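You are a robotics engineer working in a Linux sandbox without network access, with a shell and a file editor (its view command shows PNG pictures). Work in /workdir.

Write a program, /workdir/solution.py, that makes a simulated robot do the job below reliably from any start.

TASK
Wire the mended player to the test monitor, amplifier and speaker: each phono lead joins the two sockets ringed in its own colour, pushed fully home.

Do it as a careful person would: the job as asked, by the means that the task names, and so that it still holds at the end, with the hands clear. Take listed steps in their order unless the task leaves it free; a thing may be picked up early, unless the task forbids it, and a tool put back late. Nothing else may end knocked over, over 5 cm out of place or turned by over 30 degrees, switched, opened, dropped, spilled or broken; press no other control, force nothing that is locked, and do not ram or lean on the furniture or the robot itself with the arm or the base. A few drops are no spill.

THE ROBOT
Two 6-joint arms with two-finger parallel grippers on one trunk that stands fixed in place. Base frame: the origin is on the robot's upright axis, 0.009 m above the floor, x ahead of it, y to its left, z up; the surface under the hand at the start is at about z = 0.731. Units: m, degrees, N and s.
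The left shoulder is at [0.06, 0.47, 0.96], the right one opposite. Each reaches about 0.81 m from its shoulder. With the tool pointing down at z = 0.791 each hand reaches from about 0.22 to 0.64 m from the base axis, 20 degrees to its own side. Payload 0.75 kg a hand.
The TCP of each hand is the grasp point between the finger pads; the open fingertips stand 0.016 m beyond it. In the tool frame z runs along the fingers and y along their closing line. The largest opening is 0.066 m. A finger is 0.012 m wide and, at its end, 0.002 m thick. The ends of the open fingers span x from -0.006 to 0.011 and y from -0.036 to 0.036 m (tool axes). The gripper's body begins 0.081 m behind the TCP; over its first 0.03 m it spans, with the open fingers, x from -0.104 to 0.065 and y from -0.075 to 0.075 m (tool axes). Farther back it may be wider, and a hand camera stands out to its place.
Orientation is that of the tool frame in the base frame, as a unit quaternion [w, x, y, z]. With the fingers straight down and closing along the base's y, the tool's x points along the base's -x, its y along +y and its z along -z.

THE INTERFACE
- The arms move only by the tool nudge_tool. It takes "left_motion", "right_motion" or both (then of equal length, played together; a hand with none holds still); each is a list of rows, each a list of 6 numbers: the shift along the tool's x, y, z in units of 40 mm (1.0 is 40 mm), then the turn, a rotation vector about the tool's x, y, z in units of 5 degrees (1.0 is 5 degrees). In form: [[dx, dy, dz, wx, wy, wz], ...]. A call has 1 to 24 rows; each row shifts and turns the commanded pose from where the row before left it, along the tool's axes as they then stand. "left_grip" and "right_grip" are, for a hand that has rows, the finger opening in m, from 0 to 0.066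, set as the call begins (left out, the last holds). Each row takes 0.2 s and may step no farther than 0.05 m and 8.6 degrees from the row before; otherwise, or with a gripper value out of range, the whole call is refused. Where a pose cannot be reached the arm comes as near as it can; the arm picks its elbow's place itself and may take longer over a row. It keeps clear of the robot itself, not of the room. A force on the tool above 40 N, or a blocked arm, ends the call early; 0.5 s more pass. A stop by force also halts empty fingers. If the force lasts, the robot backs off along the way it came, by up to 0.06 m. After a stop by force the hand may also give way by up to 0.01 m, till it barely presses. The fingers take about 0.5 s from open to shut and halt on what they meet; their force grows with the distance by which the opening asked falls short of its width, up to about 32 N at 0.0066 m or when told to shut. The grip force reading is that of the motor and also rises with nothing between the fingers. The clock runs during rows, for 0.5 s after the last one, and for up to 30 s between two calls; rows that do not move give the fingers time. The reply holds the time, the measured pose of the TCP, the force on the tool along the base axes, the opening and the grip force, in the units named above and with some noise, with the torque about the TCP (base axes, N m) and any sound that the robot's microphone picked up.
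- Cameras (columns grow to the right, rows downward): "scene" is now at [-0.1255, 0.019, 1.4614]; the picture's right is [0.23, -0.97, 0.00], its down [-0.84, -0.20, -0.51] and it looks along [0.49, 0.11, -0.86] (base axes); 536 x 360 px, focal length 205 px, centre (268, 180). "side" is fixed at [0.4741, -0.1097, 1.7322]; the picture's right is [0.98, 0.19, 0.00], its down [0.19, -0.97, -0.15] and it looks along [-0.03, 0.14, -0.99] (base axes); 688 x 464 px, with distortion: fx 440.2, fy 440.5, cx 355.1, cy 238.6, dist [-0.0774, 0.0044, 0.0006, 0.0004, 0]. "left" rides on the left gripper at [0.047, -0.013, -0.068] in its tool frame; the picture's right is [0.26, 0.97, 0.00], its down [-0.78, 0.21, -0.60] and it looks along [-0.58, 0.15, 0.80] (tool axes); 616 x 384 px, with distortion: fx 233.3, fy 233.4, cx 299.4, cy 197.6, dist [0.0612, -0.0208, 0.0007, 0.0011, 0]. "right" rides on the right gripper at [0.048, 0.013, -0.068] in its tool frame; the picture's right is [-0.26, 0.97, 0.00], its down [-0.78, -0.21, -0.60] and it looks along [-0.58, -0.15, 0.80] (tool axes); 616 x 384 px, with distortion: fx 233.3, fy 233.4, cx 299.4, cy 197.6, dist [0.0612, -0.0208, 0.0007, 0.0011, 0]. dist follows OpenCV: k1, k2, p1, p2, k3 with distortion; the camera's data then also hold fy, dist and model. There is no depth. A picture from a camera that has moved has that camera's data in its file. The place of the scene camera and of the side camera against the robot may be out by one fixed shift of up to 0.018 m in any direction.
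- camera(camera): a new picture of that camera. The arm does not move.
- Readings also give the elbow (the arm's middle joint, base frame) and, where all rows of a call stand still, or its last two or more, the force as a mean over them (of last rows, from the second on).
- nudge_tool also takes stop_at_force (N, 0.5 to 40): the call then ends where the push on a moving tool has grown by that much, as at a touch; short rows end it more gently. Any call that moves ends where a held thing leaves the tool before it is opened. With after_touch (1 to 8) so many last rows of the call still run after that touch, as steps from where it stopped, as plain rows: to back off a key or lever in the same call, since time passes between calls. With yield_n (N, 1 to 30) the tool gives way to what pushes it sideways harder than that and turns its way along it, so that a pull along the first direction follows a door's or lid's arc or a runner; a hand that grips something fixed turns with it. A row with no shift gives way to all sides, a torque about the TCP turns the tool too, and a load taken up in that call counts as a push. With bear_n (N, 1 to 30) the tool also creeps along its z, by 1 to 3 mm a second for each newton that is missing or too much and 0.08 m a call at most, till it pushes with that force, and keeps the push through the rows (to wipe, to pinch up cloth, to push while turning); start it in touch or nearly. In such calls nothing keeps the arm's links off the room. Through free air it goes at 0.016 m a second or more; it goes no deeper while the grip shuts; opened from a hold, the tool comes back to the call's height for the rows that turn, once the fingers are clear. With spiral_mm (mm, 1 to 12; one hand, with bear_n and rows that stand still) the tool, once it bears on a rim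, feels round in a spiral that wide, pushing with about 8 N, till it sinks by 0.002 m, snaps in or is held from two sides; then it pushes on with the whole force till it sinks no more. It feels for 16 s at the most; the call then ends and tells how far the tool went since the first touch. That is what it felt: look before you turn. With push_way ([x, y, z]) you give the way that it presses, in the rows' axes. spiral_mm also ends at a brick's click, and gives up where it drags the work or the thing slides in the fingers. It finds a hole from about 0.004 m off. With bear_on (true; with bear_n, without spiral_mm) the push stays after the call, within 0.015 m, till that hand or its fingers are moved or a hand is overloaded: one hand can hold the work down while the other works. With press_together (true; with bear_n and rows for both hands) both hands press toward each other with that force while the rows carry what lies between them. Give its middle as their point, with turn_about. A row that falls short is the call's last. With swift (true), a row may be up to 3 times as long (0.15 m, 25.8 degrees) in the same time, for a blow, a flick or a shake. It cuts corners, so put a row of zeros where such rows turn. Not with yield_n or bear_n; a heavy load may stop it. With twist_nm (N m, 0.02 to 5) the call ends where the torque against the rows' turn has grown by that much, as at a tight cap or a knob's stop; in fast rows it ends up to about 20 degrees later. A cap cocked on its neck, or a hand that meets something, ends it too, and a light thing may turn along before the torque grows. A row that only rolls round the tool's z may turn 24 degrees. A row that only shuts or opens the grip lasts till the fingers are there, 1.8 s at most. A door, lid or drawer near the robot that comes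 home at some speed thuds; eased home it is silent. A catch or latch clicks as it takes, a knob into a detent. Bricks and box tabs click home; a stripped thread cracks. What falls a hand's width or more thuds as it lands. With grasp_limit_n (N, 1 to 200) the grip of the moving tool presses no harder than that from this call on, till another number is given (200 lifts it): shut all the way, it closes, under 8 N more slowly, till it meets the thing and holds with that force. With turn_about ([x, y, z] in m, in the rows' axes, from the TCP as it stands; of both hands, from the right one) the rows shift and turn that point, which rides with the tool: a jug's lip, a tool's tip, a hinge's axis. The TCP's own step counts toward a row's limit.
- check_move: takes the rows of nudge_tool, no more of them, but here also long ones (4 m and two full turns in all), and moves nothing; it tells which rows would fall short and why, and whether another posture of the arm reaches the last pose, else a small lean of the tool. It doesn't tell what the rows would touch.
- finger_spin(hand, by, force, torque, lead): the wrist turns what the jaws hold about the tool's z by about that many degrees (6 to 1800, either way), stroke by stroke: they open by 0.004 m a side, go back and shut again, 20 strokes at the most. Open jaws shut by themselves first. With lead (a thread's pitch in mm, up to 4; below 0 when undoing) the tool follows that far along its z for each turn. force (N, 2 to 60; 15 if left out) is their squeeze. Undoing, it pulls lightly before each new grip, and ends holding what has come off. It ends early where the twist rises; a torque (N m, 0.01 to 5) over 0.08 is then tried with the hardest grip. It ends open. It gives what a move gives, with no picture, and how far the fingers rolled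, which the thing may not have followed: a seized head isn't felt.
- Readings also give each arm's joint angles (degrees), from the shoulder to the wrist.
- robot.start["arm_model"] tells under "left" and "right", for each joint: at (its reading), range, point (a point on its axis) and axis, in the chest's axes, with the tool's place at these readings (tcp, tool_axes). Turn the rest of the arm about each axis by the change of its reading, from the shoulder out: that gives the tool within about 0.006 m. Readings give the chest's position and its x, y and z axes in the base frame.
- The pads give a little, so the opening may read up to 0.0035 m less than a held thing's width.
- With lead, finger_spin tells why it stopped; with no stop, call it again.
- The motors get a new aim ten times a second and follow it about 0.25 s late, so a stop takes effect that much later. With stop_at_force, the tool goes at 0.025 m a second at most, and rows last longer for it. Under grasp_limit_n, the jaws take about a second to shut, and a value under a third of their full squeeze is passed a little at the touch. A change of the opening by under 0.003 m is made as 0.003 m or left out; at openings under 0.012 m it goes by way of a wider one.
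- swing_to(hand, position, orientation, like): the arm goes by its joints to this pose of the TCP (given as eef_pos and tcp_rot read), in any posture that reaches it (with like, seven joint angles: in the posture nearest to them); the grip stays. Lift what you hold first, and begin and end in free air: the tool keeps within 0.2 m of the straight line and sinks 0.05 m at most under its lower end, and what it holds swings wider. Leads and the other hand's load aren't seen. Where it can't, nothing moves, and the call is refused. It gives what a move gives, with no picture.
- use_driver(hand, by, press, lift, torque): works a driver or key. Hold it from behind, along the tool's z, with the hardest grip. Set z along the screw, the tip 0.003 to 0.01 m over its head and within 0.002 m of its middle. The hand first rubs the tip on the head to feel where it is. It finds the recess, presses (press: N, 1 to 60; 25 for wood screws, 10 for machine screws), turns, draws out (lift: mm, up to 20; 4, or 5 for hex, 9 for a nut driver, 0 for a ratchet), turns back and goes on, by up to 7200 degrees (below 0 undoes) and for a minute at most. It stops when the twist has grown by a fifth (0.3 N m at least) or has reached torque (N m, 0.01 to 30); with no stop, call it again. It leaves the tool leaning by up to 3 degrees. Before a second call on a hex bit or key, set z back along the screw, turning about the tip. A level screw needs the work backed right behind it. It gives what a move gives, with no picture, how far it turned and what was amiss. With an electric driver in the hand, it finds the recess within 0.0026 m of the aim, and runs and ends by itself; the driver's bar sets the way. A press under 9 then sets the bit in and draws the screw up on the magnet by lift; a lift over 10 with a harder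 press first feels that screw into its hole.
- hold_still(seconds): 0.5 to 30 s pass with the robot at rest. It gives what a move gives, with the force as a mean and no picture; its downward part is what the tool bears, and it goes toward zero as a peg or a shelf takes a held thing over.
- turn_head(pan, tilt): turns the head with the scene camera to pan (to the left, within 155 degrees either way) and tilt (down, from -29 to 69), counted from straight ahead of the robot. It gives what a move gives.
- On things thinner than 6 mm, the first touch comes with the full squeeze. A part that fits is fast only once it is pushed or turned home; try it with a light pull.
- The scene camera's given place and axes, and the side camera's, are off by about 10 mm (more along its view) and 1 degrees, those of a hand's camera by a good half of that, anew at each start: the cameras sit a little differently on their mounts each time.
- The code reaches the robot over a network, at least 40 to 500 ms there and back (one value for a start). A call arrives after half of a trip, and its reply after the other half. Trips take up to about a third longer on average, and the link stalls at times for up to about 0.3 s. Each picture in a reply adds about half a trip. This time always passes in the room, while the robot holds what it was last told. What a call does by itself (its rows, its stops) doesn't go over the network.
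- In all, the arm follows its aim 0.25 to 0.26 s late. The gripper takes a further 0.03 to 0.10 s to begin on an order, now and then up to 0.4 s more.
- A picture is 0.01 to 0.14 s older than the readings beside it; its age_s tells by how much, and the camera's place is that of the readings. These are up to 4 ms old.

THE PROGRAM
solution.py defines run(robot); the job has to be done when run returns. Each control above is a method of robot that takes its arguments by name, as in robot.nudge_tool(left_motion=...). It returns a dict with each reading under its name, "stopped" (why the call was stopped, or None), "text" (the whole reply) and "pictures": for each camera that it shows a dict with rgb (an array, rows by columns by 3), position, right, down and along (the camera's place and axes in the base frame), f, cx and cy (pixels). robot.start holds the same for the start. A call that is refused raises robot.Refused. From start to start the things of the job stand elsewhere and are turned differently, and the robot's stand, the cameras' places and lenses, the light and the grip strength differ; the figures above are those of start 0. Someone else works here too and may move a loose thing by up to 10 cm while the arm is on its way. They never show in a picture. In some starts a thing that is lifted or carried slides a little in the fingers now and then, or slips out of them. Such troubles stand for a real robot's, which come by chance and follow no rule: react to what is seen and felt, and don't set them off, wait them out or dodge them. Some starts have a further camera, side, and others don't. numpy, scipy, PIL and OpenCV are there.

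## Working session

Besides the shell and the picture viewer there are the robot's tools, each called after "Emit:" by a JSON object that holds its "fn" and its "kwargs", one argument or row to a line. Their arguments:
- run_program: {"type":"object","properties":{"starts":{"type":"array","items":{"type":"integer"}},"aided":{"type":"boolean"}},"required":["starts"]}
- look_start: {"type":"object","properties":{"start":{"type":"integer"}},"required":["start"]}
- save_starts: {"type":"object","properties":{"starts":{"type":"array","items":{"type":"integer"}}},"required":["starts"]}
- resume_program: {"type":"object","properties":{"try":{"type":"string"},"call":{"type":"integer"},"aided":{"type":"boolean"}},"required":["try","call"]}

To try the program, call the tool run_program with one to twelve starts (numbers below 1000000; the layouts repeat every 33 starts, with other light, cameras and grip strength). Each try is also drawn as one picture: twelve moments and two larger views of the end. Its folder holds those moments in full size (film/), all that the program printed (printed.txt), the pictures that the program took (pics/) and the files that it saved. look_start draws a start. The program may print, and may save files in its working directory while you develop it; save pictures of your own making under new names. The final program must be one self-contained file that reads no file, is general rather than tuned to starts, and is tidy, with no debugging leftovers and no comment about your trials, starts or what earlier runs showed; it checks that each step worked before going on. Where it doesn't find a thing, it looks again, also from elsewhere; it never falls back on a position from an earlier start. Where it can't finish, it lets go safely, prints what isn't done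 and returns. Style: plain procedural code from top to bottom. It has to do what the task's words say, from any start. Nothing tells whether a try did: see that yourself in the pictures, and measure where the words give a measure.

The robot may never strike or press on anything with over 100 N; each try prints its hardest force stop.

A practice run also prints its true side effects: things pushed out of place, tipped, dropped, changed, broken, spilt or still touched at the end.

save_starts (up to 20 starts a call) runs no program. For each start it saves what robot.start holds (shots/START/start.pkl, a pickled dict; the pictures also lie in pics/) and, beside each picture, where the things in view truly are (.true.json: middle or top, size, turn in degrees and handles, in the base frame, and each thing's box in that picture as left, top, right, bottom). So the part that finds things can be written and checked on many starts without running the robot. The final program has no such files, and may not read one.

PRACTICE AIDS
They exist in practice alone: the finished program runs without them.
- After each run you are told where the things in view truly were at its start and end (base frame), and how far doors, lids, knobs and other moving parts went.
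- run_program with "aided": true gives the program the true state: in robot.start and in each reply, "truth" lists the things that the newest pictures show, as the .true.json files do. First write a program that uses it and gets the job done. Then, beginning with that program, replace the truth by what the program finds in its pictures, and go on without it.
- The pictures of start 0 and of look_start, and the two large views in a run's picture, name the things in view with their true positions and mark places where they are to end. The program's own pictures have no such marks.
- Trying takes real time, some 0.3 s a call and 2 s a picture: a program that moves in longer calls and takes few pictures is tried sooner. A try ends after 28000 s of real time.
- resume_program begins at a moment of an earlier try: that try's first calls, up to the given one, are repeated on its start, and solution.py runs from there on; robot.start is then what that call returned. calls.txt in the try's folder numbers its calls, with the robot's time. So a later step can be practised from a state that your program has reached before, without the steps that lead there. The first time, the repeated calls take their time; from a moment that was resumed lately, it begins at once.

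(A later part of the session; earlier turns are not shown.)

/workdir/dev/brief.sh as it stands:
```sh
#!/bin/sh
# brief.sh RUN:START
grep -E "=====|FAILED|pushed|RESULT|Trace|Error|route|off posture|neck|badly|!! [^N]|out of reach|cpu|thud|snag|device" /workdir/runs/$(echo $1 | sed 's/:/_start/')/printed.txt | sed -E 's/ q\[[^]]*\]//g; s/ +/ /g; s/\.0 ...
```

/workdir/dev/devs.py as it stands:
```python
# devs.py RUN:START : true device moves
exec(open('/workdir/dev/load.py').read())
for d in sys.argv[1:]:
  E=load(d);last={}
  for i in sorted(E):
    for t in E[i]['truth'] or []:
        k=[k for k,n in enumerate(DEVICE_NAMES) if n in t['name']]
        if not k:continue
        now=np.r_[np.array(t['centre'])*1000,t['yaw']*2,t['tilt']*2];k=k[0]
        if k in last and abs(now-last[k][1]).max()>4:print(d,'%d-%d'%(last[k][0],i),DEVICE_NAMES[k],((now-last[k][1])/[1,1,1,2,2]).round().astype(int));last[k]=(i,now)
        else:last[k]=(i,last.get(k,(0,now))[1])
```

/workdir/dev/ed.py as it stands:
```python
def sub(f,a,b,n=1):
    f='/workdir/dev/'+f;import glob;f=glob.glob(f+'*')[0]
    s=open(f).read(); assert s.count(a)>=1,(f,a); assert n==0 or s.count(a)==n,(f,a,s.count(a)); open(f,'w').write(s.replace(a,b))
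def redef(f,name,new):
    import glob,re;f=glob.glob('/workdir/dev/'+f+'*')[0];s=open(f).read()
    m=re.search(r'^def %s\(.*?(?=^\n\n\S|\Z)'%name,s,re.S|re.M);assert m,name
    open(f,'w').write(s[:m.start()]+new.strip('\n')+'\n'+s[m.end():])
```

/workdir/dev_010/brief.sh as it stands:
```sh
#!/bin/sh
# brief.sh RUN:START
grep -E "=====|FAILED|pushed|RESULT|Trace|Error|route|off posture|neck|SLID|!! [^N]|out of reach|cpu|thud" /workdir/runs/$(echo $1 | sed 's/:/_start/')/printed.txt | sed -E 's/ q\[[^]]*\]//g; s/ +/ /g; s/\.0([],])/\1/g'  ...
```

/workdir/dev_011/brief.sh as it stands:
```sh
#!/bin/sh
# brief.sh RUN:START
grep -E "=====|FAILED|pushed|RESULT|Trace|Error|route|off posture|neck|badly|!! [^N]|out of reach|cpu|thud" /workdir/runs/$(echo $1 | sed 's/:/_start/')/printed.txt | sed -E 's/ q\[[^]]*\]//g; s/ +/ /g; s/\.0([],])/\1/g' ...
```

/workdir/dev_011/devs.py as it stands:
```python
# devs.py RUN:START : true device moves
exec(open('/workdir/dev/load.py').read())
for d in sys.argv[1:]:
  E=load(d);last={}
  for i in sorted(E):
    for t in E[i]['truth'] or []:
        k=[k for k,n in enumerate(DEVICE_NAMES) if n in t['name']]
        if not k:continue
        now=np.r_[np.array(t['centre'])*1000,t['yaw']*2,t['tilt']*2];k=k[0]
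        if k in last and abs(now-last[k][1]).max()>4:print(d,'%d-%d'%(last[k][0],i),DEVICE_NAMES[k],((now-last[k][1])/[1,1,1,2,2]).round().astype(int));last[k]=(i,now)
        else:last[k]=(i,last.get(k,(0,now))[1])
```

Emit:
{"fn": "run_program", "kwargs": {
  "starts": [4,6,7,11,21,31,13,14,16,29,8,10],
  "aided": true
}}

```text
start 4: the program ran to its end; ended at 1242 s after 740 calls; force stops 0; side effects: none; picture: runs/013_start4/film.png
truly, at the start (base frame, m): yellow phono lead middle [0.341, 0.305, 0.747]; yellow phono plug middle [0.316, 0.168, 0.751], turned -2.0 degrees; yellow phono plug middle [0.36, 0.167, 0.751], turned -5.0 degrees; white phono lead middle [0.525, 0.222, 0.747]; white phono plug middle [0.429, 0.121, 0.751], turned 146.0 degrees; white phono plug middle [0.465, 0.096, 0.751], turned -35.0 degrees; red phono lead middle [0.466, -0.148, 0.747]; red phono plug middle [0.418, -0.018, 0.751], turned 11.0 degrees; red phono plug middle [0.461, -0.009, 0.751], turned 10.0 degrees; blue phono lead middle [0.346, -0.285, 0.747]; blue phono plug middle [0.277, -0.164, 0.751], turned -158.0 degrees; blue phono plug middle [0.318, -0.148, 0.751], turned -158.0 degrees; mended player middle [0.6, 0.063, 0.779], turned -92.0 degrees; test amplifier middle [0.591, -0.192, 0.788], turned -92.0 degrees; test monitor middle [0.604, 0.293, 0.841], turned -92.0 degrees; test speaker middle [0.568, -0.386, 0.846], turned -90.0 degrees
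truly, at the end (base frame, m): yellow phono lead middle [0.368, 0.203, 0.76]; yellow phono plug middle [0.492, 0.242, 0.78], turned 43.0 degrees; yellow phono plug middle [0.495, 0.138, 0.78], turned -90.0 degrees; white phono lead middle [0.431, -0.006, 0.776]; white phono plug middle [0.488, -0.118, 0.78], turned -90.0 degrees; white phono plug middle [0.494, 0.048, 0.78], turned 86.0 degrees; red phono lead middle [0.431, -0.166, 0.778]; red phono plug middle [0.486, -0.178, 0.78], turned -101.0 degrees; red phono plug middle [0.493, -0.013, 0.78], turned 91.0 degrees; blue phono lead middle [0.381, -0.358, 0.761]; blue phono plug middle [0.469, -0.374, 0.78], turned 116.0 degrees; blue phono plug middle [0.483, -0.257, 0.781], turned 86.0 degrees; test speaker middle [0.572, -0.386, 0.846], turned -91.0 degrees; test monitor middle [0.592, 0.28, 0.841], turned -89.0 degrees; test amplifier middle [0.591, -0.191, 0.788], turned -92.0 degrees

start 6: the program ran to its end; ended at 1414 s after 766 calls; force stops 0; side effects: none; picture: runs/013_start6/film.png
truly, at the start (base frame, m): yellow phono lead middle [0.3, 0.209, 0.74]; yellow phono plug middle [0.288, 0.07, 0.744], turned 3.0 degrees; yellow phono plug middle [0.332, 0.073, 0.744], turned 0.0 degrees; white phono lead middle [0.464, -0.006, 0.74]; white phono plug middle [0.371, -0.11, 0.744], turned 150.0 degrees; white phono plug middle [0.409, -0.133, 0.744], turned 148.0 degrees; red phono lead middle [0.357, -0.373, 0.74]; red phono plug middle [0.359, -0.233, 0.744], turned -12.0 degrees; red phono plug middle [0.402, -0.241, 0.744], turned 174.0 degrees; blue phono lead middle [0.214, -0.222, 0.74]; blue phono plug middle [0.21, -0.083, 0.744], turned 173.0 degrees;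 blue phono plug middle [0.254, -0.088, 0.744], turned 173.0 degrees; test speaker middle [0.556, -0.478, 0.839], turned -95.0 degrees; test amplifier middle [0.573, -0.288, 0.781], turned -95.0 degrees; test monitor middle [0.591, 0.21, 0.834], turned -91.0 degrees; mended player middle [0.594, -0.034, 0.772], turned -95.0 degrees
truly, at the end (base frame, m): yellow phono lead middle [0.407, 0.165, 0.752]; yellow phono plug middle [0.489, 0.176, 0.773], turned 84.0 degrees; yellow phono plug middle [0.497, 0.048, 0.773], turned -49.0 degrees; white phono lead middle [0.407, -0.099, 0.756]; white phono plug middle [0.476, -0.211, 0.773], turned 78.0 degrees; white phono plug middle [0.49, -0.041, 0.774], turned 86.0 degrees; red phono lead middle [0.349, -0.18, 0.751]; red phono plug middle [0.485, -0.101, 0.773], turned 101.0 degrees; red phono plug middle [0.471, -0.271, 0.773], turned 91.0 degrees; blue phono lead middle [0.326, -0.4, 0.753]; blue phono plug middle [0.465, -0.35, 0.774], turned -98.0 degrees; blue phono plug middle [0.454, -0.459, 0.773], turned 91.0 degrees; test speaker middle [0.557, -0.478, 0.839], turned -95.0 degrees; test amplifier middle [0.575, -0.289, 0.781], turned -95.0 degrees; test monitor middle [0.591, 0.209, 0.834], turned -91.0 degrees; blue cloth middle [0.58, 0.588, 0.759], its own corners [[0.705, 0.529, 0.738], [0.666, 0.608, 0.738], [0.521, 0.656, 0.738], [0.443, 0.518, 0.76]], 28% lying open

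start 7: the program ran to its end; ended at 1997 s after 1092 calls; force stops 0; side effects: none; picture: runs/013_start7/film.png
truly, at the start (base frame, m): yellow phono lead middle [0.437, 0.257, 0.737]; yellow phono plug middle [0.329, 0.169, 0.741], turned -42.0 degrees; yellow phono plug middle [0.362, 0.14, 0.741], turned -46.0 degrees; white phono lead middle [0.542, 0.159, 0.737]; white phono plug middle [0.437, 0.067, 0.741], turned 142.0 degrees; white phono plug middle [0.471, 0.039, 0.741], turned 147.0 degrees; red phono lead middle [0.357, -0.266, 0.738]; red phono plug middle [0.36, -0.128, 0.741], turned 171.0 degrees; red phono plug middle [0.404, -0.134, 0.74], turned 170.0 degrees; blue phono lead middle [0.331, -0.379, 0.737]; blue phono plug middle [0.326, -0.239, 0.741], turned 173.0 degrees; blue phono plug middle [0.37, -0.245, 0.741], turned 176.0 degrees; test speaker middle [0.562, -0.469, 0.836], turned -97.0 degrees; mended player middle [0.606, -0.019, 0.769], turned -94.0 degrees; test monitor middle [0.62, 0.211, 0.831], turned -94.0 degrees; test amplifier middle [0.587, -0.273, 0.778], turned -94.0 degrees
truly, at the end (base frame, m): yellow phono lead middle [0.383, 0.12, 0.751]; yellow phono plug middle [0.509, 0.059, 0.77], turned 83.0 degrees; yellow phono plug middle [0.51, 0.182, 0.77], turned 84.0 degrees; white phono lead middle [0.472, -0.066, 0.773]; white phono plug middle [0.502, -0.03, 0.77], turned -95.0 degrees; white phono plug middle [0.49, -0.195, 0.77], turned 76.0 degrees; red phono lead middle [0.445, -0.254, 0.754]; red phono plug middle [0.485, -0.256, 0.77], turned 92.0 degrees; red phono plug middle [0.497, -0.091, 0.77], turned 96.0 degrees; blue phono lead middle [0.389, -0.396, 0.749];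 blue phono plug middle [0.479, -0.335, 0.77], turned 90.0 degrees; blue phono plug middle [0.464, -0.446, 0.77], turned 88.0 degrees; test speaker middle [0.566, -0.469, 0.836], turned -97.0 degrees; test amplifier middle [0.589, -0.273, 0.778], turned -94.0 degrees; test monitor middle [0.613, 0.21, 0.831], turned -94.0 degrees; blue cloth middle [0.589, 0.604, 0.755], its own corners [[0.714, 0.545, 0.735], [0.675, 0.624, 0.735], [0.53, 0.671, 0.735], [0.452, 0.533, 0.756]], 28% lying open

start 11: the program ran to its end; ended at 1813 s after 966 calls; force stops 0; side effects: none; picture: runs/013_start11/film.png
truly, at the start (base frame, m): yellow phono lead middle [0.495, 0.077, 0.735]; yellow phono plug middle [0.431, -0.046, 0.738], turned -20.0 degrees; yellow phono plug middle [0.473, -0.06, 0.738], turned -20.0 degrees; white phono lead middle [0.412, 0.253, 0.735]; white phono plug middle [0.4, 0.114, 0.738], turned -175.0 degrees; white phono plug middle [0.443, 0.117, 0.738], turned 0.0 degrees; red phono lead middle [0.396, -0.292, 0.735]; red phono plug middle [0.42, -0.156, 0.738], turned -22.0 degrees; red phono plug middle [0.462, -0.17, 0.738], turned 167.0 degrees; blue phono lead middle [0.436, -0.214, 0.739]; blue phono plug middle [0.337, -0.119, 0.738], turned -143.0 degrees; blue phono plug middle [0.373, -0.094, 0.738], turned -145.0 degrees; mended player middle [0.595, 0.052, 0.767], turned -85.0 degrees; test monitor middle [0.572, 0.281, 0.829], turned -85.0 degrees; test amplifier middle [0.615, -0.202, 0.776], turned -85.0 degrees
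truly, at the end (base frame, m): yellow phono lead middle [0.339, 0.152, 0.756]; yellow phono plug middle [0.291, 0.109, 0.742], turned 29.0 degrees; yellow phono plug middle [0.475, 0.237, 0.768], turned -85.0 degrees; white phono lead middle [0.386, -0.069, 0.748]; white phono plug middle [0.507, -0.141, 0.768], turned 92.0 degrees; white phono plug middle [0.493, 0.026, 0.768], turned -83.0 degrees; red phono lead middle [0.406, -0.16, 0.745]; red phono plug middle [0.512, -0.201, 0.768], turned -95.0 degrees; red phono plug middle [0.498, -0.034, 0.768], turned 103.0 degrees; blue phono lead middle [0.436, -0.371, 0.753]; blue phono plug middle [0.525, -0.39, 0.768], turned -86.0 degrees; blue phono plug middle [0.518, -0.281, 0.768], turned 96.0 degrees; test monitor middle [0.573, 0.281, 0.829], turned -85.0 degrees; test speaker middle [0.629, -0.392, 0.834], turned -85.0 degrees; blue cloth middle [0.481, 0.664, 0.753], its own corners [[0.614, 0.626, 0.733], [0.563, 0.697, 0.733], [0.412, 0.721, 0.733], [0.357, 0.573, 0.754]], 28% lying open

start 21: the program ran to its end; ended at 2334 s after 1143 calls; force stops 2, the hardest at 41 N; side effects: none; picture: runs/013_start21/film.png
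truly, at the start (base frame, m): yellow phono lead middle [0.213, 0.086, 0.749]; yellow phono plug middle [0.254, -0.047, 0.752], turned 25.0 degrees; yellow phono plug middle [0.293, -0.028, 0.752], turned 22.0 degrees; white phono lead middle [0.386, 0.167, 0.749]; white phono plug middle [0.364, 0.039, 0.752], turned 164.0 degrees; white phono plug middle [0.406, 0.026, 0.752], turned -19.0 degrees; red phono lead middle [0.414, -0.234, 0.749]; red phono plug middle [0.337, -0.118, 0.752], turned 24.0 degrees; red phono plug middle [0.377, -0.1, 0.752], turned -152.0 degrees; blue phono lead middle [0.223, -0.31, 0.749]; blue phono plug middle [0.254, -0.174, 0.752], turned 159.0 degrees; blue phono plug middle [0.294, -0.19, 0.752], turned 159.0 degrees; test amplifier middle [0.525, -0.221, 0.79], turned -94.0 degrees; test speaker middle [0.487, -0.43, 0.847], turned -107.0 degrees; test monitor middle [0.532, 0.267, 0.842], turned -92.0 degrees; mended player middle [0.541, 0.034, 0.78], turned -94.0 degrees
truly, at the end (base frame, m): yellow phono lead middle [0.311, 0.172, 0.765]; yellow phono plug middle [0.425, 0.099, 0.782], turned -89.0 degrees; yellow phono plug middle [0.429, 0.236, 0.782], turned 87.0 degrees; white phono lead middle [0.302, -0.072, 0.77]; white phono plug middle [0.427, 0.009, 0.782], turned 84.0 degrees; white phono plug middle [0.424, -0.145, 0.782], turned 89.0 degrees; red phono lead middle [0.318, -0.159, 0.773]; red phono plug middle [0.428, -0.051, 0.782], turned 93.0 degrees; red phono plug middle [0.421, -0.205, 0.781], turned 85.0 degrees; blue phono lead middle [0.297, -0.366, 0.758]; blue phono plug middle [0.391, -0.39, 0.782], turned 76.0 degrees; blue phono plug middle [0.413, -0.283, 0.779], turned -129.0 degrees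; test speaker middle [0.487, -0.43, 0.847], turned -107.0 degrees; test monitor middle [0.532, 0.267, 0.842], turned -92.0 degrees; test amplifier middle [0.525, -0.22, 0.789], turned -93.0 degrees; blue cloth middle [0.516, 0.656, 0.767], its own corners [[0.642, 0.599, 0.747], [0.602, 0.677, 0.747], [0.456, 0.723, 0.747], [0.38, 0.584, 0.768]], 28% lying open

start 31: the program ran to its end; ended at 1334 s after 770 calls; force stops 0; side effects: none; picture: runs/013_start31/film.png
truly, at the start (base frame, m): yellow phono lead middle [0.368, 0.216, 0.736]; yellow phono plug middle [0.305, 0.092, 0.74], turned -19.0 degrees; yellow phono plug middle [0.347, 0.079, 0.74], turned -22.0 degrees; white phono lead middle [0.46, 0.222, 0.736]; white phono plug middle [0.441, 0.084, 0.74], turned -178.0 degrees; white phono plug middle [0.485, 0.085, 0.74], turned -3.0 degrees; red phono lead middle [0.552, -0.13, 0.736]; red phono plug middle [0.469, -0.018, 0.74], turned 27.0 degrees; red phono plug middle [0.508, 0.002, 0.74], turned 27.0 degrees; blue phono lead middle [0.48, -0.25, 0.736]; blue phono plug middle [0.378, -0.156, 0.74], turned -141.0 degrees; blue phono plug middle [0.412, -0.129, 0.74], turned -141.0 degrees; test amplifier middle [0.658, -0.143, 0.777], turned -86.0 degrees; test speaker middle [0.66, -0.338, 0.835], turned -87.0 degrees; test monitor middle [0.607, 0.352, 0.83], turned -82.0 degrees; mended player middle [0.639, 0.111, 0.768], turned -86.0 degrees
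truly, at the end (base frame, m): yellow phono lead middle [0.417, 0.272, 0.751]; yellow phono plug middle [0.512, 0.303, 0.77], turned -131.0 degrees; yellow phono plug middle [0.53, 0.18, 0.769], turned 83.0 degrees; white phono lead middle [0.48, -0.008, 0.752]; white phono plug middle [0.537, 0.089, 0.769], turned 95.0 degrees; white phono plug middle [0.549, -0.08, 0.769], turned 94.0 degrees; red phono lead middle [0.456, -0.066, 0.755]; red phono plug middle [0.541, 0.029, 0.77], turned -85.0 degrees; red phono plug middle [0.553, -0.139, 0.769], turned 94.0 degrees; blue phono lead middle [0.491, -0.31, 0.759]; blue phono plug middle [0.556, -0.333, 0.769], turned 92.0 degrees; blue phono plug middle [0.558, -0.218, 0.77], turned 91.0 degrees; test monitor middle [0.607, 0.352, 0.83], turned -82.0 degrees; test speaker middle [0.66, -0.338, 0.835], turned -87.0 degrees

start 13: the program ran to its end; ended at 1709 s after 949 calls; force stops 0; side effects: none; picture: runs/013_start13/film.png
truly, at the start (base frame, m): yellow phono lead middle [0.332, 0.154, 0.741]; yellow phono plug middle [0.322, 0.015, 0.745], turned 4.0 degrees; yellow phono plug middle [0.366, 0.019, 0.745], turned 1.0 degrees; white phono lead middle [0.438, 0.24, 0.741]; white phono plug middle [0.44, 0.101, 0.745], turned -169.0 degrees; white phono plug middle [0.483, 0.108, 0.745], turned 6.0 degrees; red phono lead middle [0.504, -0.282, 0.741]; red phono plug middle [0.43, -0.166, 0.744], turned 27.0 degrees; red phono plug middle [0.471, -0.146, 0.745], turned 23.0 degrees; blue phono lead middle [0.431, -0.293, 0.742]; blue phono plug middle [0.326, -0.199, 0.745], turned -141.0 degrees; blue phono plug middle [0.362, -0.174, 0.745], turned -143.0 degrees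; mended player middle [0.604, 0.062, 0.773], turned -86.0 degrees; test monitor middle [0.583, 0.291, 0.835], turned -86.0 degrees; test amplifier middle [0.623, -0.192, 0.782], turned -86.0 degrees
truly, at the end (base frame, m): yellow phono lead middle [0.405, 0.124, 0.756]; yellow phono plug middle [0.487, 0.246, 0.774], turned -78.0 degrees; yellow phono plug middle [0.496, 0.13, 0.774], turned 45.0 degrees; white phono lead middle [0.423, -0.056, 0.774]; white phono plug middle [0.502, 0.04, 0.774], turned 14.0 degrees; white phono plug middle [0.512, -0.118, 0.775], turned -79.0 degrees; red phono lead middle [0.428, -0.132, 0.753]; red phono plug middle [0.512, -0.179, 0.774], turned 91.0 degrees; red phono plug middle [0.507, -0.019, 0.774], turned 94.0 degrees; blue phono lead middle [0.474, -0.352, 0.754]; blue phono plug middle [0.512, -0.259, 0.774], turned -81.0 degrees; blue phono plug middle [0.532, -0.375, 0.775], turned -97.0 degrees; test monitor middle [0.584, 0.291, 0.835], turned -85.0 degrees; test speaker middle [0.636, -0.38, 0.84], turned -87.0 degrees; blue cloth middle [0.495, 0.675, 0.759], its own corners [[0.628, 0.636, 0.739], [0.577, 0.708, 0.739], [0.426, 0.733, 0.739], [0.37, 0.585, 0.76]], 28% lying open

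start 14: the program ran to its end; ended at 1871 s after 849 calls; force stops 0; side effects: none; picture: runs/013_start14/film.png
truly, at the start (base frame, m): yellow phono lead middle [0.381, 0.159, 0.736]; yellow phono plug middle [0.284, 0.06, 0.739], turned -36.0 degrees; yellow phono plug middle [0.32, 0.034, 0.739], turned -39.0 degrees; white phono lead middle [0.463, 0.116, 0.736]; white phono plug middle [0.41, -0.013, 0.739], turned 167.0 degrees; white phono plug middle [0.452, -0.023, 0.739], turned 167.0 degrees; red phono lead middle [0.409, -0.268, 0.737]; red phono plug middle [0.363, -0.14, 0.739], turned -168.0 degrees; red phono plug middle [0.406, -0.132, 0.739], turned -158.0 degrees; blue phono lead middle [0.346, -0.369, 0.736]; blue phono plug middle [0.332, -0.23, 0.739], turned 177.0 degrees; blue phono plug middle [0.376, -0.233, 0.739], turned 177.0 degrees; test speaker middle [0.534, -0.413, 0.835], turned -94.0 degrees; test amplifier middle [0.566, -0.223, 0.777], turned -95.0 degrees; mended player middle [0.589, 0.031, 0.768], turned -95.0 degrees; test monitor middle [0.585, 0.263, 0.83], turned -95.0 degrees
truly, at the end (base frame, m): yellow phono lead middle [0.397, 0.22, 0.75]; yellow phono plug middle [0.468, 0.261, 0.769], turned -101.0 degrees; yellow phono plug middle [0.493, 0.116, 0.769], turned 76.0 degrees; white phono lead middle [0.418, 0.132, 0.749]; white phono plug middle [0.485, 0.026, 0.769], turned 80.0 degrees; white phono plug middle [0.432, 0.049, 0.76], turned 48.0 degrees; red phono lead middle [0.412, -0.198, 0.76]; red phono plug middle [0.48, -0.034, 0.769], turned 86.0 degrees; red phono plug middle [0.462, -0.204, 0.769], turned -99.0 degrees; blue phono lead middle [0.377, -0.354,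 0.749]; blue phono plug middle [0.455, -0.283, 0.769], turned 89.0 degrees; blue phono plug middle [0.432, -0.394, 0.769], turned -101.0 degrees; test speaker middle [0.534, -0.413, 0.835], turned -94.0 degrees; test monitor middle [0.575, 0.273, 0.83], turned -103.0 degrees; test amplifier middle [0.566, -0.223, 0.777], turned -95.0 degrees

start 16: the program ran to its end; ended at 2572 s after 1301 calls; force stops 9, the hardest at 48 N; side effects: none; picture: runs/013_start16/film.png
truly, at the start (base frame, m): yellow phono lead middle [0.309, 0.202, 0.749]; yellow phono plug middle [0.287, 0.065, 0.753], turned -1.0 degrees; yellow phono plug middle [0.331, 0.065, 0.753], turned -4.0 degrees; white phono lead middle [0.484, 0.27, 0.749]; white phono plug middle [0.446, 0.136, 0.753], turned 174.0 degrees; white phono plug middle [0.49, 0.131, 0.753], turned 174.0 degrees; red phono lead middle [0.47, -0.173, 0.749]; red phono plug middle [0.412, -0.047, 0.753], turned 14.0 degrees; red phono plug middle [0.454, -0.035, 0.753], turned -161.0 degrees; blue phono lead middle [0.364, -0.164, 0.749]; blue phono plug middle [0.281, -0.052, 0.753], turned -152.0 degrees; blue phono plug middle [0.32, -0.032, 0.753], turned -152.0 degrees; test monitor middle [0.591, 0.336, 0.844], turned -86.0 degrees; mended player middle [0.611, 0.107, 0.781], turned -86.0 degrees; test amplifier middle [0.63, -0.147, 0.79], turned -86.0 degrees; test speaker middle [0.642, -0.337, 0.848], turned -86.0 degrees
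truly, at the end (base frame, m): yellow phono lead middle [0.257, 0.071, 0.756]; yellow phono plug middle [0.355, 0.003, 0.755], turned 103.0 degrees; yellow phono plug middle [0.35, -0.022, 0.753], turned -124.0 degrees; white phono lead middle [0.482, 0.298, 0.793]; white phono plug middle [0.518, 0.247, 0.783], turned 15.0 degrees; white phono plug middle [0.489, 0.233, 0.763], turned -162.0 degrees; red phono lead middle [0.442, 0.066, 0.779]; red phono plug middle [0.524, -0.144, 0.782], turned 98.0 degrees; red phono plug middle [0.459, 0.235, 0.783], turned -167.0 degrees; blue phono lead middle [0.423, -0.303, 0.768]; blue phono plug middle [0.54, -0.334, 0.782], turned 89.0 degrees; blue phono plug middle [0.531, -0.225, 0.783], turned 126.0 degrees; test monitor middle [0.571, 0.363, 0.844], turned -101.0 degrees; test amplifier middle [0.63, -0.147, 0.79], turned -86.0 degrees; test speaker middle [0.644, -0.337, 0.848], turned -86.0 degrees; mended player middle [0.555, 0.147, 0.781], turned -168.0 degrees

start 29: the program ran to its end; ended at 1723 s after 900 calls; force stops 0; side effects: none; picture: runs/013_start29/film.png
truly, at the start (base frame, m): yellow phono lead middle [0.345, 0.205, 0.741]; yellow phono plug middle [0.294, 0.076, 0.745], turned -13.0 degrees; yellow phono plug middle [0.337, 0.066, 0.745], turned -16.0 degrees; white phono lead middle [0.466, 0.297, 0.741]; white phono plug middle [0.452, 0.17, 0.745], turned 164.0 degrees; white phono plug middle [0.494, 0.157, 0.745], turned -19.0 degrees; red phono lead middle [0.482, -0.219, 0.741]; red phono plug middle [0.425, -0.093, 0.745], turned 15.0 degrees; red phono plug middle [0.467, -0.081, 0.745], turned 15.0 degrees; blue phono lead middle [0.313, -0.178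, 0.741]; blue phono plug middle [0.256, -0.051, 0.745], turned -164.0 degrees; blue phono plug middle [0.298, -0.04, 0.745], turned -164.0 degrees; test amplifier middle [0.617, -0.177, 0.782], turned -92.0 degrees; test speaker middle [0.595, -0.374, 0.84], turned -97.0 degrees; test monitor middle [0.628, 0.308, 0.835], turned -92.0 degrees; mended player middle [0.625, 0.078, 0.773], turned -92.0 degrees
truly, at the end (base frame, m): yellow phono lead middle [0.405, 0.235, 0.754]; yellow phono plug middle [0.526, 0.276, 0.774], turned -43.0 degrees; yellow phono plug middle [0.524, 0.157, 0.774], turned 82.0 degrees; white phono lead middle [0.48, -0.024, 0.755]; white phono plug middle [0.521, 0.067, 0.774], turned 85.0 degrees; white phono plug middle [0.512, -0.086, 0.774], turned -99.0 degrees; red phono lead middle [0.489, -0.141, 0.76]; red phono plug middle [0.519, 0.007, 0.774], turned 88.0 degrees; red phono plug middle [0.504, -0.145, 0.774], turned 83.0 degrees; blue phono lead middle [0.383, -0.298, 0.753]; blue phono plug middle [0.501, -0.335, 0.774], turned -103.0 degrees; blue phono plug middle [0.494, -0.225, 0.774], turned 121.0 degrees; test speaker middle [0.601, -0.366, 0.84], turned -102.0 degrees; test monitor middle [0.628, 0.308, 0.835], turned -92.0 degrees

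start 8: the program ran to its end; ended at 1348 s after 676 calls; force stops 0; side effects: none; picture: runs/013_start8/film.png
truly, at the start (base frame, m): yellow phono lead middle [0.438, 0.152, 0.738]; yellow phono plug middle [0.34, 0.053, 0.742], turned -37.0 degrees; yellow phono plug middle [0.376, 0.028, 0.742], turned -44.0 degrees; white phono lead middle [0.512, 0.156, 0.739]; white phono plug middle [0.447, 0.048, 0.742], turned 161.0 degrees; white phono plug middle [0.488, 0.033, 0.742], turned -20.0 degrees; red phono lead middle [0.386, -0.149, 0.739]; red phono plug middle [0.432, -0.018, 0.742], turned 152.0 degrees; red phono plug middle [0.471, -0.039, 0.742], turned -29.0 degrees; blue phono lead middle [0.373, -0.281, 0.738]; blue phono plug middle [0.338, -0.144, 0.742], turned -133.0 degrees; blue phono plug middle [0.393, -0.143, 0.742], turned 11.0 degrees; mended player middle [0.659, 0.08, 0.77], turned -91.0 degrees; test monitor middle [0.635, 0.317, 0.832], turned -87.0 degrees
truly, at the end (base frame, m): yellow phono lead middle [0.471, 0.2, 0.755]; yellow phono plug middle [0.535, 0.277, 0.772], turned -90.0 degrees; yellow phono plug middle [0.557, 0.157, 0.772], turned 91.0 degrees; white phono lead middle [0.461, -0.038, 0.751]; white phono plug middle [0.552, -0.104, 0.771], turned 88.0 degrees; white phono plug middle [0.556, 0.068, 0.771], turned -77.0 degrees; red phono lead middle [0.442, -0.121, 0.755]; red phono plug middle [0.555, 0.008, 0.772], turned -91.0 degrees; red phono plug middle [0.551, -0.163, 0.771], turned -98.0 degrees; blue phono lead middle [0.438, -0.264, 0.749]; blue phono plug middle [0.547, -0.353, 0.772], turned 84.0 degrees; blue phono plug middle [0.55, -0.243, 0.771], turned -100.0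 degrees; test speaker middle [0.65, -0.369, 0.837], turned -93.0 degrees; test monitor middle [0.635, 0.317, 0.832], turned -87.0 degrees

start 10: the program ran to its end; ended at 1190 s after 702 calls; force stops 0; side effects: none; picture: runs/013_start10/film.png
truly, at the start (base frame, m): yellow phono lead middle [0.367, 0.332, 0.736]; yellow phono plug middle [0.345, 0.194, 0.74], turned -1.0 degrees; yellow phono plug middle [0.389, 0.194, 0.74], turned -4.0 degrees; white phono lead middle [0.462, 0.247, 0.736]; white phono plug middle [0.423, 0.113, 0.74], turned 174.0 degrees; white phono plug middle [0.466, 0.108, 0.74], turned -11.0 degrees; red phono lead middle [0.47, -0.237, 0.736]; red phono plug middle [0.425, -0.105, 0.74], turned 8.0 degrees; red phono plug middle [0.468, -0.098, 0.74], turned -166.0 degrees; blue phono lead middle [0.349, -0.238, 0.736]; blue phono plug middle [0.329, -0.1, 0.74], turned 180.0 degrees; blue phono plug middle [0.373, -0.101, 0.74], turned 180.0 degrees; test monitor middle [0.608, 0.306, 0.83], turned -86.0 degrees; mended player middle [0.635, 0.067, 0.768], turned -91.0 degrees
truly, at the end (base frame, m): yellow phono lead middle [0.446, 0.263, 0.748]; yellow phono plug middle [0.509, 0.263, 0.769], turned 86.0 degrees; yellow phono plug middle [0.533, 0.144, 0.769], turned -84.0 degrees; white phono lead middle [0.455, -0.041, 0.755]; white phono plug middle [0.529, -0.117, 0.769], turned 84.0 degrees; white phono plug middle [0.532, 0.053, 0.769], turned -89.0 degrees; red phono lead middle [0.423, -0.143, 0.748]; red phono plug middle [0.531, -0.008, 0.769], turned -94.0 degrees; red phono plug middle [0.529, -0.177, 0.769], turned 94.0 degrees; blue phono lead middle [0.405, -0.296,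 0.747]; blue phono plug middle [0.51, -0.37, 0.769], turned -114.0 degrees; blue phono plug middle [0.528, -0.257, 0.769], turned -92.0 degrees; test monitor middle [0.608, 0.306, 0.83], turned -86.0 degrees; test speaker middle [0.613, -0.383, 0.835], turned -92.0 degrees
```

```bash
cd /workdir
for s in 4 6 7 11 21 31 13 14 16 29 8 10; do echo -n "$s: "; grep -c ===== runs/013_start$s/printed.txt | tr '\n' ' '; grep -E "RESULT" runs/013_start$s/printed.txt | tr -d "'"; done; sh dev/brief.sh 013:16 125 | grep -v "pushed.*home" | head -60
```

```text
4: 11 [740] RESULT {5: home, 3: home, 0: home, 2: home, 1: home, 4: home, 7: home, 6: home}
6: 10 [766] RESULT {5: home, 4: home, 3: home, 2: home, 0: home, 7: home, 6: home, 1: home}
7: 15 [1092] RESULT {2: home, 0: home, 3: home, 7: home, 4: home, 5: home, 6: home, 1: home}
11: 14 [966] RESULT {5: home, 0: home, 3: home, 7: home, 6: home, 4: home, 2: home}
21: 14 [1143] RESULT {2: home, 5: home, 0: home, 3: home, 4: home, 1: home, 7: home, 6: stuck}
31: 12 [770] RESULT {5: home, 4: home, 7: home, 1: home, 2: home, 0: home, 3: home, 6: home}
13: 14 [949] RESULT {2: home, 5: home, 3: home, 1: home, 6: home, 7: home, 0: home, 4: home}
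14: 11 [849] RESULT {2: home, 7: home, 5: home, 1: home, 0: home, 3: home, 6: home}
16: 20 29: 14 [900] RESULT {5: home, 6: home, 0: home, 7: home, 3: home, 4: home, 1: home, 2: home}
8: 9 [676] RESULT {2: home, 1: home, 4: home, 0: home, 5: home, 6: home, 7: home, 3: home}
10: 11 [702] RESULT {5: home, 3: home, 1: home, 0: home, 4: home, 2: home, 6: home, 7: home}
[40] device 0.17 -2.0 -4.011 0.468
[45] device 0.17 1.0 4.011 0.49
[61] ===== left 35/30/0 c0.8 (white, [447, 142], -96) -> left 35/None/0 c0.6 2
[127] pushed 31 9.21 11.085 [ 0.3 -8.1 -5.3] missed
[131] FAILED push
[148] device 0.17 -4.0 -7.019 0.482
[164] ===== left 27/0/0 c0.0 (white, [462, 65], -47) -> left 27/None/0 c0.9 2
[228] device 0.17 4.0 7.019 0.445
[228] ===== right 43/-30/0 c0.7 (red, [457, -36], 106) -> right 43/None/12 c1.6 3
[294] device 0.17 -4.0 -6.016 0.511
[299] device 0.17 4.0 6.017 0.441
[299] ===== right 35/0/0 c0.0 (red, [409, -44], 80) -> right 35/None/0 c0.6 5
[363] device 0.17 -4.0 -6.016 0.506
[368] device 0.17 4.0 6.017 0.453
[368] device 0.22 3.0 -2.005 0.536
[368] ===== left -20/20/-10 c1.2 (white, [480, 137], 86) -> left -20/0/0 c0.0 (white, [376, 53], 90)
[382] snag [-33.4 -41.9 7.4] [ 1.1 17.5 -1.4]
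[394] ===== left 15/20/10 c1.2 (white, [481, 140], -84) -> DRAW
[405] !! stopped in row 6 (left hand): the held thing left the tool; the commanded pose is now the measured one [stopped in r
[432] device 0.17 -29.0 -15.041 0.366
[432] ===== left 35/0/0 c0.0 (yellow, [330, 70], -90) -> left 35/None/12 c0.9 1
[433] !! stopped in row 11 (left hand): the force on the tool passed its limit at 40 N (the readings are from after the stop)
[434] !! stopped in row 3 (left hand): the force on the tool passed its limit at 40 N (the readings are from after the stop);
[435] !! stopped in row 3 (left hand): the force on the tool passed its limit at 44 N (the readings are from after the stop);
[435] FAILED pick
[461] ===== right 35/0/0 c0.0 (blue, [323, -33], 118) -> right 35/None/0 c1.0 6
[543] ===== left 35/0/0 c0.0 (yellow, [287, 70], -89) -> left 35/None/12 c0.9 1
[561] snag [38.9 21.8 7.4] [-18.5 -0.6 2. ]
[563] FAILED push
[599] ===== left 43/0/0 c0.0 (yellow, [287, 66], -89) -> left 43/None/12 c1.0 1
[610] !! stopped in row 2 (left hand): the force on the tool passed its limit at 42 N (the readings are from after the stop);
[618] !! stopped in row 1 (left hand): the force on the tool passed its limit at 46 N (the readings are from after the stop);
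[641] FAILED push
[684] ===== left 35/-15/0 c0.2 (yellow, [288, 66], -76) -> left 35/None/12 c1.3 1
[707] snag [37.8 31.8 4.1] [-17.1 -3.4 2.2]
[709] FAILED push
[745] device 0.17 -2.0 -3.008 0.388
[745] ===== left 43/-15/0 c0.2 (yellow, [286, 61], -75) -> left 43/None/0 c1.6 0
[773] FAILED push
[812] ===== left 43/0/0 c0.0 (yellow, [290, 65], -96) -> left 43/None/12 c1.4 1
[823] !! stopped in row 4 (left hand): the force on the tool passed its limit at 41 N (the readings are from after the stop);
[831] !! stopped in row 4 (left hand): the force on the tool passed its limit at 42 N (the readings are from after the stop);
[855] FAILED push
[898] ===== left 27/0/0 c0.0 (yellow, [292, 73], -95) -> left 27/None/24 c1.5 1
[915] snag [43.6 36.5 5.8] [-18.2 -1.9 4. ]
[917] FAILED push
[952] ===== left 43/-15/0 c0.2 (yellow, [289, 78], -74) -> left 43/None/0 c2.0 0
[965] !! stopped in row 4 (left hand): the force on the tool passed its limit at 48 N (the readings are from after the stop);
[970] !! stopped in row 4 (left hand): the force on the tool passed its limit at 41 N (the readings are from after the stop);
[976] !! stopped in row 3 (left hand): the held thing left the tool; the commanded pose is now the measured one [stopped in r
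[976] FAILED push
[1002] ===== right 43/0/0 c0.0 (blue, [270, -66], 123) -> right 43/None/-12 c1.0 7
[1088] ===== left 43/0/0 c0.0 (yellow, [331, 144], -29) -> left 43/None/12 c1.8 1
[1115] FAILED push
[1127] device 0.26 -93.0 7.019 0.76
[1148] ===== left 43/0/0 c0.1 (yellow, [349, 78], -73) -> left 43/None/0 c1.5 0
[1180] FAILED push
[1216] ===== left 0/180/0 c0.0 (yellow, [316, 152], 140) -> left 0/180/0 c0.0 (yellow, [317, 197], 60)
[1263] ===== left 27/0/0 c0.0 (yellow, [323, 201], 83) -> left 27/None/0 c2.0 1
[1285] FAILED push
```

```bash
cd /workdir && python3 dev/devs.py 013:16 013:14 | head -30; sh dev/brief.sh 013:14 125 | grep -v "pushed.*home"
```

```text
013:16 403-409 player [-129   38    0  -72    0]
013:16 403-409 monitor [-20  27   0 -16   0]
013:16 698-708 player [18  0  0 -3  0]
013:16 1104-1108 player [55  2  0 -7  0]
013:14 305-335 monitor [-10  10   0  -8   0]
[46] ===== left 35/15/0 c0.2 (white, [411, -11], -104) -> left 35/None/0 c0.7 2
[119] ===== right 43/-15/0 c0.2 (blue, [376, -236], 86) -> right 43/None/0 c0.8 7
[183] ===== right 43/-30/0 c0.7 (red, [407, -137], 93) -> right 43/None/0 c0.9 5
[246] ===== right 15/180/-10 c1.1 (white, [453, -22], -107) -> right 15/180/0 c0.0 (white, [378, -91], -30)
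[260] !! stopped in row 3 (right hand): the held thing left the tool; the commanded pose is now the measured one [stopped in 
[267] ===== right 15/160/0 c0.6 (white, [427, -12], -110) -> right 15/180/0 c0.0 (white, [378, -91], -30)
[280] snag [ 4.9 -12.9 -0.6] [13.2 20.9 -7.6]
[292] ===== left 15/0/10 c1.4 (white, [432, -14], -116) -> DRAW
[337] device 0.17 -13.0 -9.025 0.772
[337] device 0.22 4.0 -2.005 0.472
[358] ===== left 35/0/0 c0.0 (yellow, [322, 36], -125) -> left 35/None/12 c0.9 1
[447] ===== left 43/0/0 c0.0 (yellow, [286, 61], -125) -> left 43/None/0 c0.7 0
[528] ===== right 35/0/0 c0.0 (red, [362, -161], 87) -> right 35/None/0 c0.9 3
[625] ===== right 43/0/0 c0.0 (blue, [331, -232], 82) -> right 43/None/0 c0.7 6
[752] ===== left 15/180/0 c0.0 (white, [412, 47], 118) -> left 15/180/0 c0.0 (white, [369, 30], 90)
[755] FAILED pick
[849] RESULT {2: home, 7: home, 5: home, 1: home, 0: home, 3: home, 6: home}
[849] cpu 106.064
```

```bash
cd /workdir && wc -l dev/p*.py dev/debug.py && cat dev/p1_base.py
```

```text
  191 dev/p1_base.py
  246 dev/p2_vision.py
  275 dev/p3_plugs.py
  171 dev/p4_moves.py
  160 dev/p5_plan.py
  304 dev/p6_handling.py
  160 dev/p7_task.py
   16 dev/pushes.py
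   46 dev/debug.py
 1569 total
"""Plug four phono leads into the sockets ringed in their own colours."""
import collections
import itertools

import cv2
import numpy as np
from scipy.optimize import least_squares
from scipy.spatial.transform import Rotation

HANDS = ("left", "right")
SIDE = {"left": 1, "right": -1}
UP = np.array([0.0, 0.0, 1.0])

# The arms. Joint angles are in radians and counted the same way on both sides.
SHOULDER = {hand: np.array([0.06, 0.47 * SIDE[hand], 0.96]) for hand in HANDS}
UPPER_ARM, FOREARM, WRIST_TO_TCP = 0.30585, 0.300, 0.19974
CRANK = np.arctan2(0.05955, 0.300)
JOINT_MIN = np.radians([-170, -100, 22, -168, -100, -168])
JOINT_MAX = np.radians([170, 67, 160, 168, 120, 168])
STICTION = np.radians([0.30, 0.68, 0.50, 0.10, 0.12, 0.10])
STIFFNESS = np.array([70, 265, 260, 60, 130, 10])

# What is known about each arm: command, last reading and calibration.
ARM = {hand: {} for hand in HANDS}


# ---------------------------------------------------------------- geometry

def about(axis, angle):
    """Rotation matrix (or a stack of them) about the x, y or z axis."""
    i, j = {"x": (1, 2), "y": (2, 0), "z": (0, 1)}[axis]
    matrix = np.zeros(np.shape(angle) + (3, 3)) + np.eye(3)
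    matrix[..., i, i] = matrix[..., j, j] = np.cos(angle)
    matrix[..., j, i] = np.sin(angle)
    matrix[..., i, j] = -np.sin(angle)
    return matrix


def from_rotvec(vector):
    return Rotation.from_rotvec(vector).as_matrix()


def to_rotvec(matrix):
    return Rotation.from_matrix(matrix).as_rotvec()


def length(vector):
    return np.linalg.norm(vector, axis=-1)


def unit(vector):
    return vector / length(vector)[..., None]


def wrap(angle):
    return (angle + np.pi) % (2 * np.pi) - np.pi


def cheapest(options):
    """The one of these tuples that begins with the lowest cost."""
    return min(options, key=lambda option: option[0], default=None)


def direction(heading, rise=0.0):
    return np.array([np.cos(heading) * np.cos(rise), np.sin(heading) * np.cos(rise), np.sin(rise)])


def tool_axes(heading, lean, roll=0.0):
    """Fingers pointing down, leaned toward the heading and rolled about it (both in degrees)."""
    return about("z", heading) @ about("x", np.radians(roll)) @ about("y", np.pi - np.radians(lean))


# -------------------------------------------------------------- kinematics

def chain(hand, joints):
    """Elbow, wrist, TCP and tool axes for one set of joint angles or a stack of them."""
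    q = np.moveaxis(joints, -1, 0)
    waist = about("z", q[0])
    forearm = waist @ about("y", q[1] + q[2])
    axes = forearm @ about("z", q[3]) @ about("y", q[4]) @ about("z", q[5])
    elbow = SHOULDER[hand] + UPPER_ARM * (waist @ about("y", q[1] + CRANK))[..., 2]
    wrist = elbow + FOREARM * forearm[..., 2]
    return elbow, wrist, wrist + WRIST_TO_TCP * axes[..., 2], axes


def forward(hand, joints):
    return chain(hand, joints)[2:]


def jacobian(hand, joints):
    tcp, axes = forward(hand, joints + 1e-5 * np.eye(7, 6))
    return np.c_[tcp[:6] - tcp[6], to_rotvec(axes[:6] @ axes[6].T)].T / 1e-5


def joint_step(hand, joints, shift, turn):
    """The small joint motion for this shift of the TCP; the turn gives way at a straight wrist."""
    weights = np.array([1, 1, 1, 0.05, 0.05, 0.05])
    weighted = jacobian(hand, joints) * weights[:, None]
    damping = np.diag([1e-6, 1e-6, 1e-6, 4e-5, 1e-6, 1e-6])
    return np.linalg.solve(weighted.T @ weighted + damping, weighted.T @ (np.r_[shift, turn] * weights))


def postures(hand, tcp, axes):
    """The sets of joint angles within the limits that reach this pose."""
    wrist = tcp - WRIST_TO_TCP * axes[:, 2] - SHOULDER[hand]
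    span = length(wrist)
    if not 0.1 < span < UPPER_ARM + FOREARM:
        return []
    at_shoulder = np.arccos((UPPER_ARM ** 2 + span ** 2 - FOREARM ** 2) / (2 * UPPER_ARM * span))
    at_elbow = np.arccos((UPPER_ARM ** 2 + FOREARM ** 2 - span ** 2) / (2 * UPPER_ARM * FOREARM))
    waist = np.arctan2(wrist[1], wrist[0])
    shoulder = np.arccos(wrist[2] / span) - at_shoulder - CRANK
    elbow = np.pi - at_elbow + CRANK
    rest = (about("z", waist) @ about("y", shoulder + elbow)).T @ axes
    roll, twist = np.arctan2(rest[1, 2], rest[0, 2]), np.arctan2(rest[2, 1], -rest[2, 0])
    bend = np.arccos(np.clip(rest[2, 2], -1, 1))
    both = wrap(np.array([[waist, shoulder, elbow, roll, bend, twist],
                          [waist, shoulder, elbow, roll + np.pi, -bend, twist + np.pi]]))
    return [q for q in both if np.all((q > JOINT_MIN) & (q < JOINT_MAX))]


def corrected(hand, errors, joints, tcp, axes):
    """The true pose behind a reading, given six joint offsets, the base's shift and the gripper's turn."""
    read_tcp, read_axes = forward(hand, joints)
    true_tcp, true_axes = forward(hand, joints + errors[:6])
    axes = true_axes @ np.swapaxes(read_axes, -1, -2) @ axes @ from_rotvec(errors[9:12])
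    return tcp + true_tcp - read_tcp + errors[6:9], axes


def tool_pose(hand):
    arm = ARM[hand]
    return corrected(hand, arm["errors"], arm["joints"], arm["tcp"], arm["axes"])


def true_joints(hand):
    return ARM[hand]["joints"] + ARM[hand]["errors"][:6]


# ------------------------------------------------------------------ motion

def take_reading(hand, reply):
    ARM[hand].update(
        tcp=np.array(reply[hand + "_eef_pos"]),
        axes=Rotation.from_quat(np.roll(reply[hand + "_tcp_rot"], -1)).as_matrix(),
        joints=np.radians(np.delete(reply[hand + "_joint angles"], 2)) * np.where([1, 0, 0, 1, 0, 1], -SIDE[hand], 1),
        force=np.array(reply[hand + "_force"]),
        opening=reply[hand + "_gripper_width"],
        blocked=any(word in str(reply.get("stopped")) for word in ("blocked", "force")))


def restart_command(hand):
    """Take the command to be where the arm stands, as at the start and after a call cut short."""
    arm = ARM[hand]
    arm.update(command=(arm["tcp"], arm["axes"]), aim=arm["joints"], preload=np.zeros(6))


def lag(hand):
    """How far the TCP trails its aim; the soft arm shows any pull on it this way."""
    return forward(hand, ARM[hand]["aim"])[0] - forward(hand, ARM[hand]["joints"])[0]


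def drive(robot, hand, aims, grip=None, pause=0, lead=8):
    """Run the motors through these angles, leading each joint by its stiction. False if cut short."""
    arm = ARM[hand]
    rows = []
    for aim in aims:
        arm["preload"] = np.clip(arm["preload"] + lead * (aim - arm["aim"]), -STICTION, STICTION)
        (old_tcp, old_axes), (tcp, axes) = arm["command"], forward(hand, aim + arm["preload"])
        turn = to_rotvec(old_axes.T @ axes)
        parts = 1 + int(max(length(tcp - old_tcp) / 0.045, length(turn) / 0.145))
        for part in range(parts):
            shift = (tcp - old_tcp) @ old_axes @ from_rotvec(turn * part / parts)
            rows.append((np.r_[shift / 0.04, np.degrees(turn) / 5] / parts).tolist())
        arm.update(command=(tcp, axes), aim=aim)
    rows += [[0.0] * 6] * pause
    fingers = {} if grip is None else {hand + "_grip": grip}
    for first in range(0, len(rows), 24):
        reply = robot.nudge_tool(**{hand + "_motion": rows[first:first + 24]}, **fingers)
        take_reading(hand, reply)
        arm["snaps"] += "snap" in reply["text"]
        if reply["stopped"] or "out of reach" in reply["text"]:
            restart_command(hand)
            return False
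    return True


def ease_off(robot, hand):
    """Let the aim come back to where the arm stands, so that it no longer pushes or pulls."""
    arm = ARM[hand]
    arm["preload"] = np.zeros(6)
    drive(robot, hand, np.linspace(arm["aim"], arm["joints"], 4), pause=2, lead=0)
```

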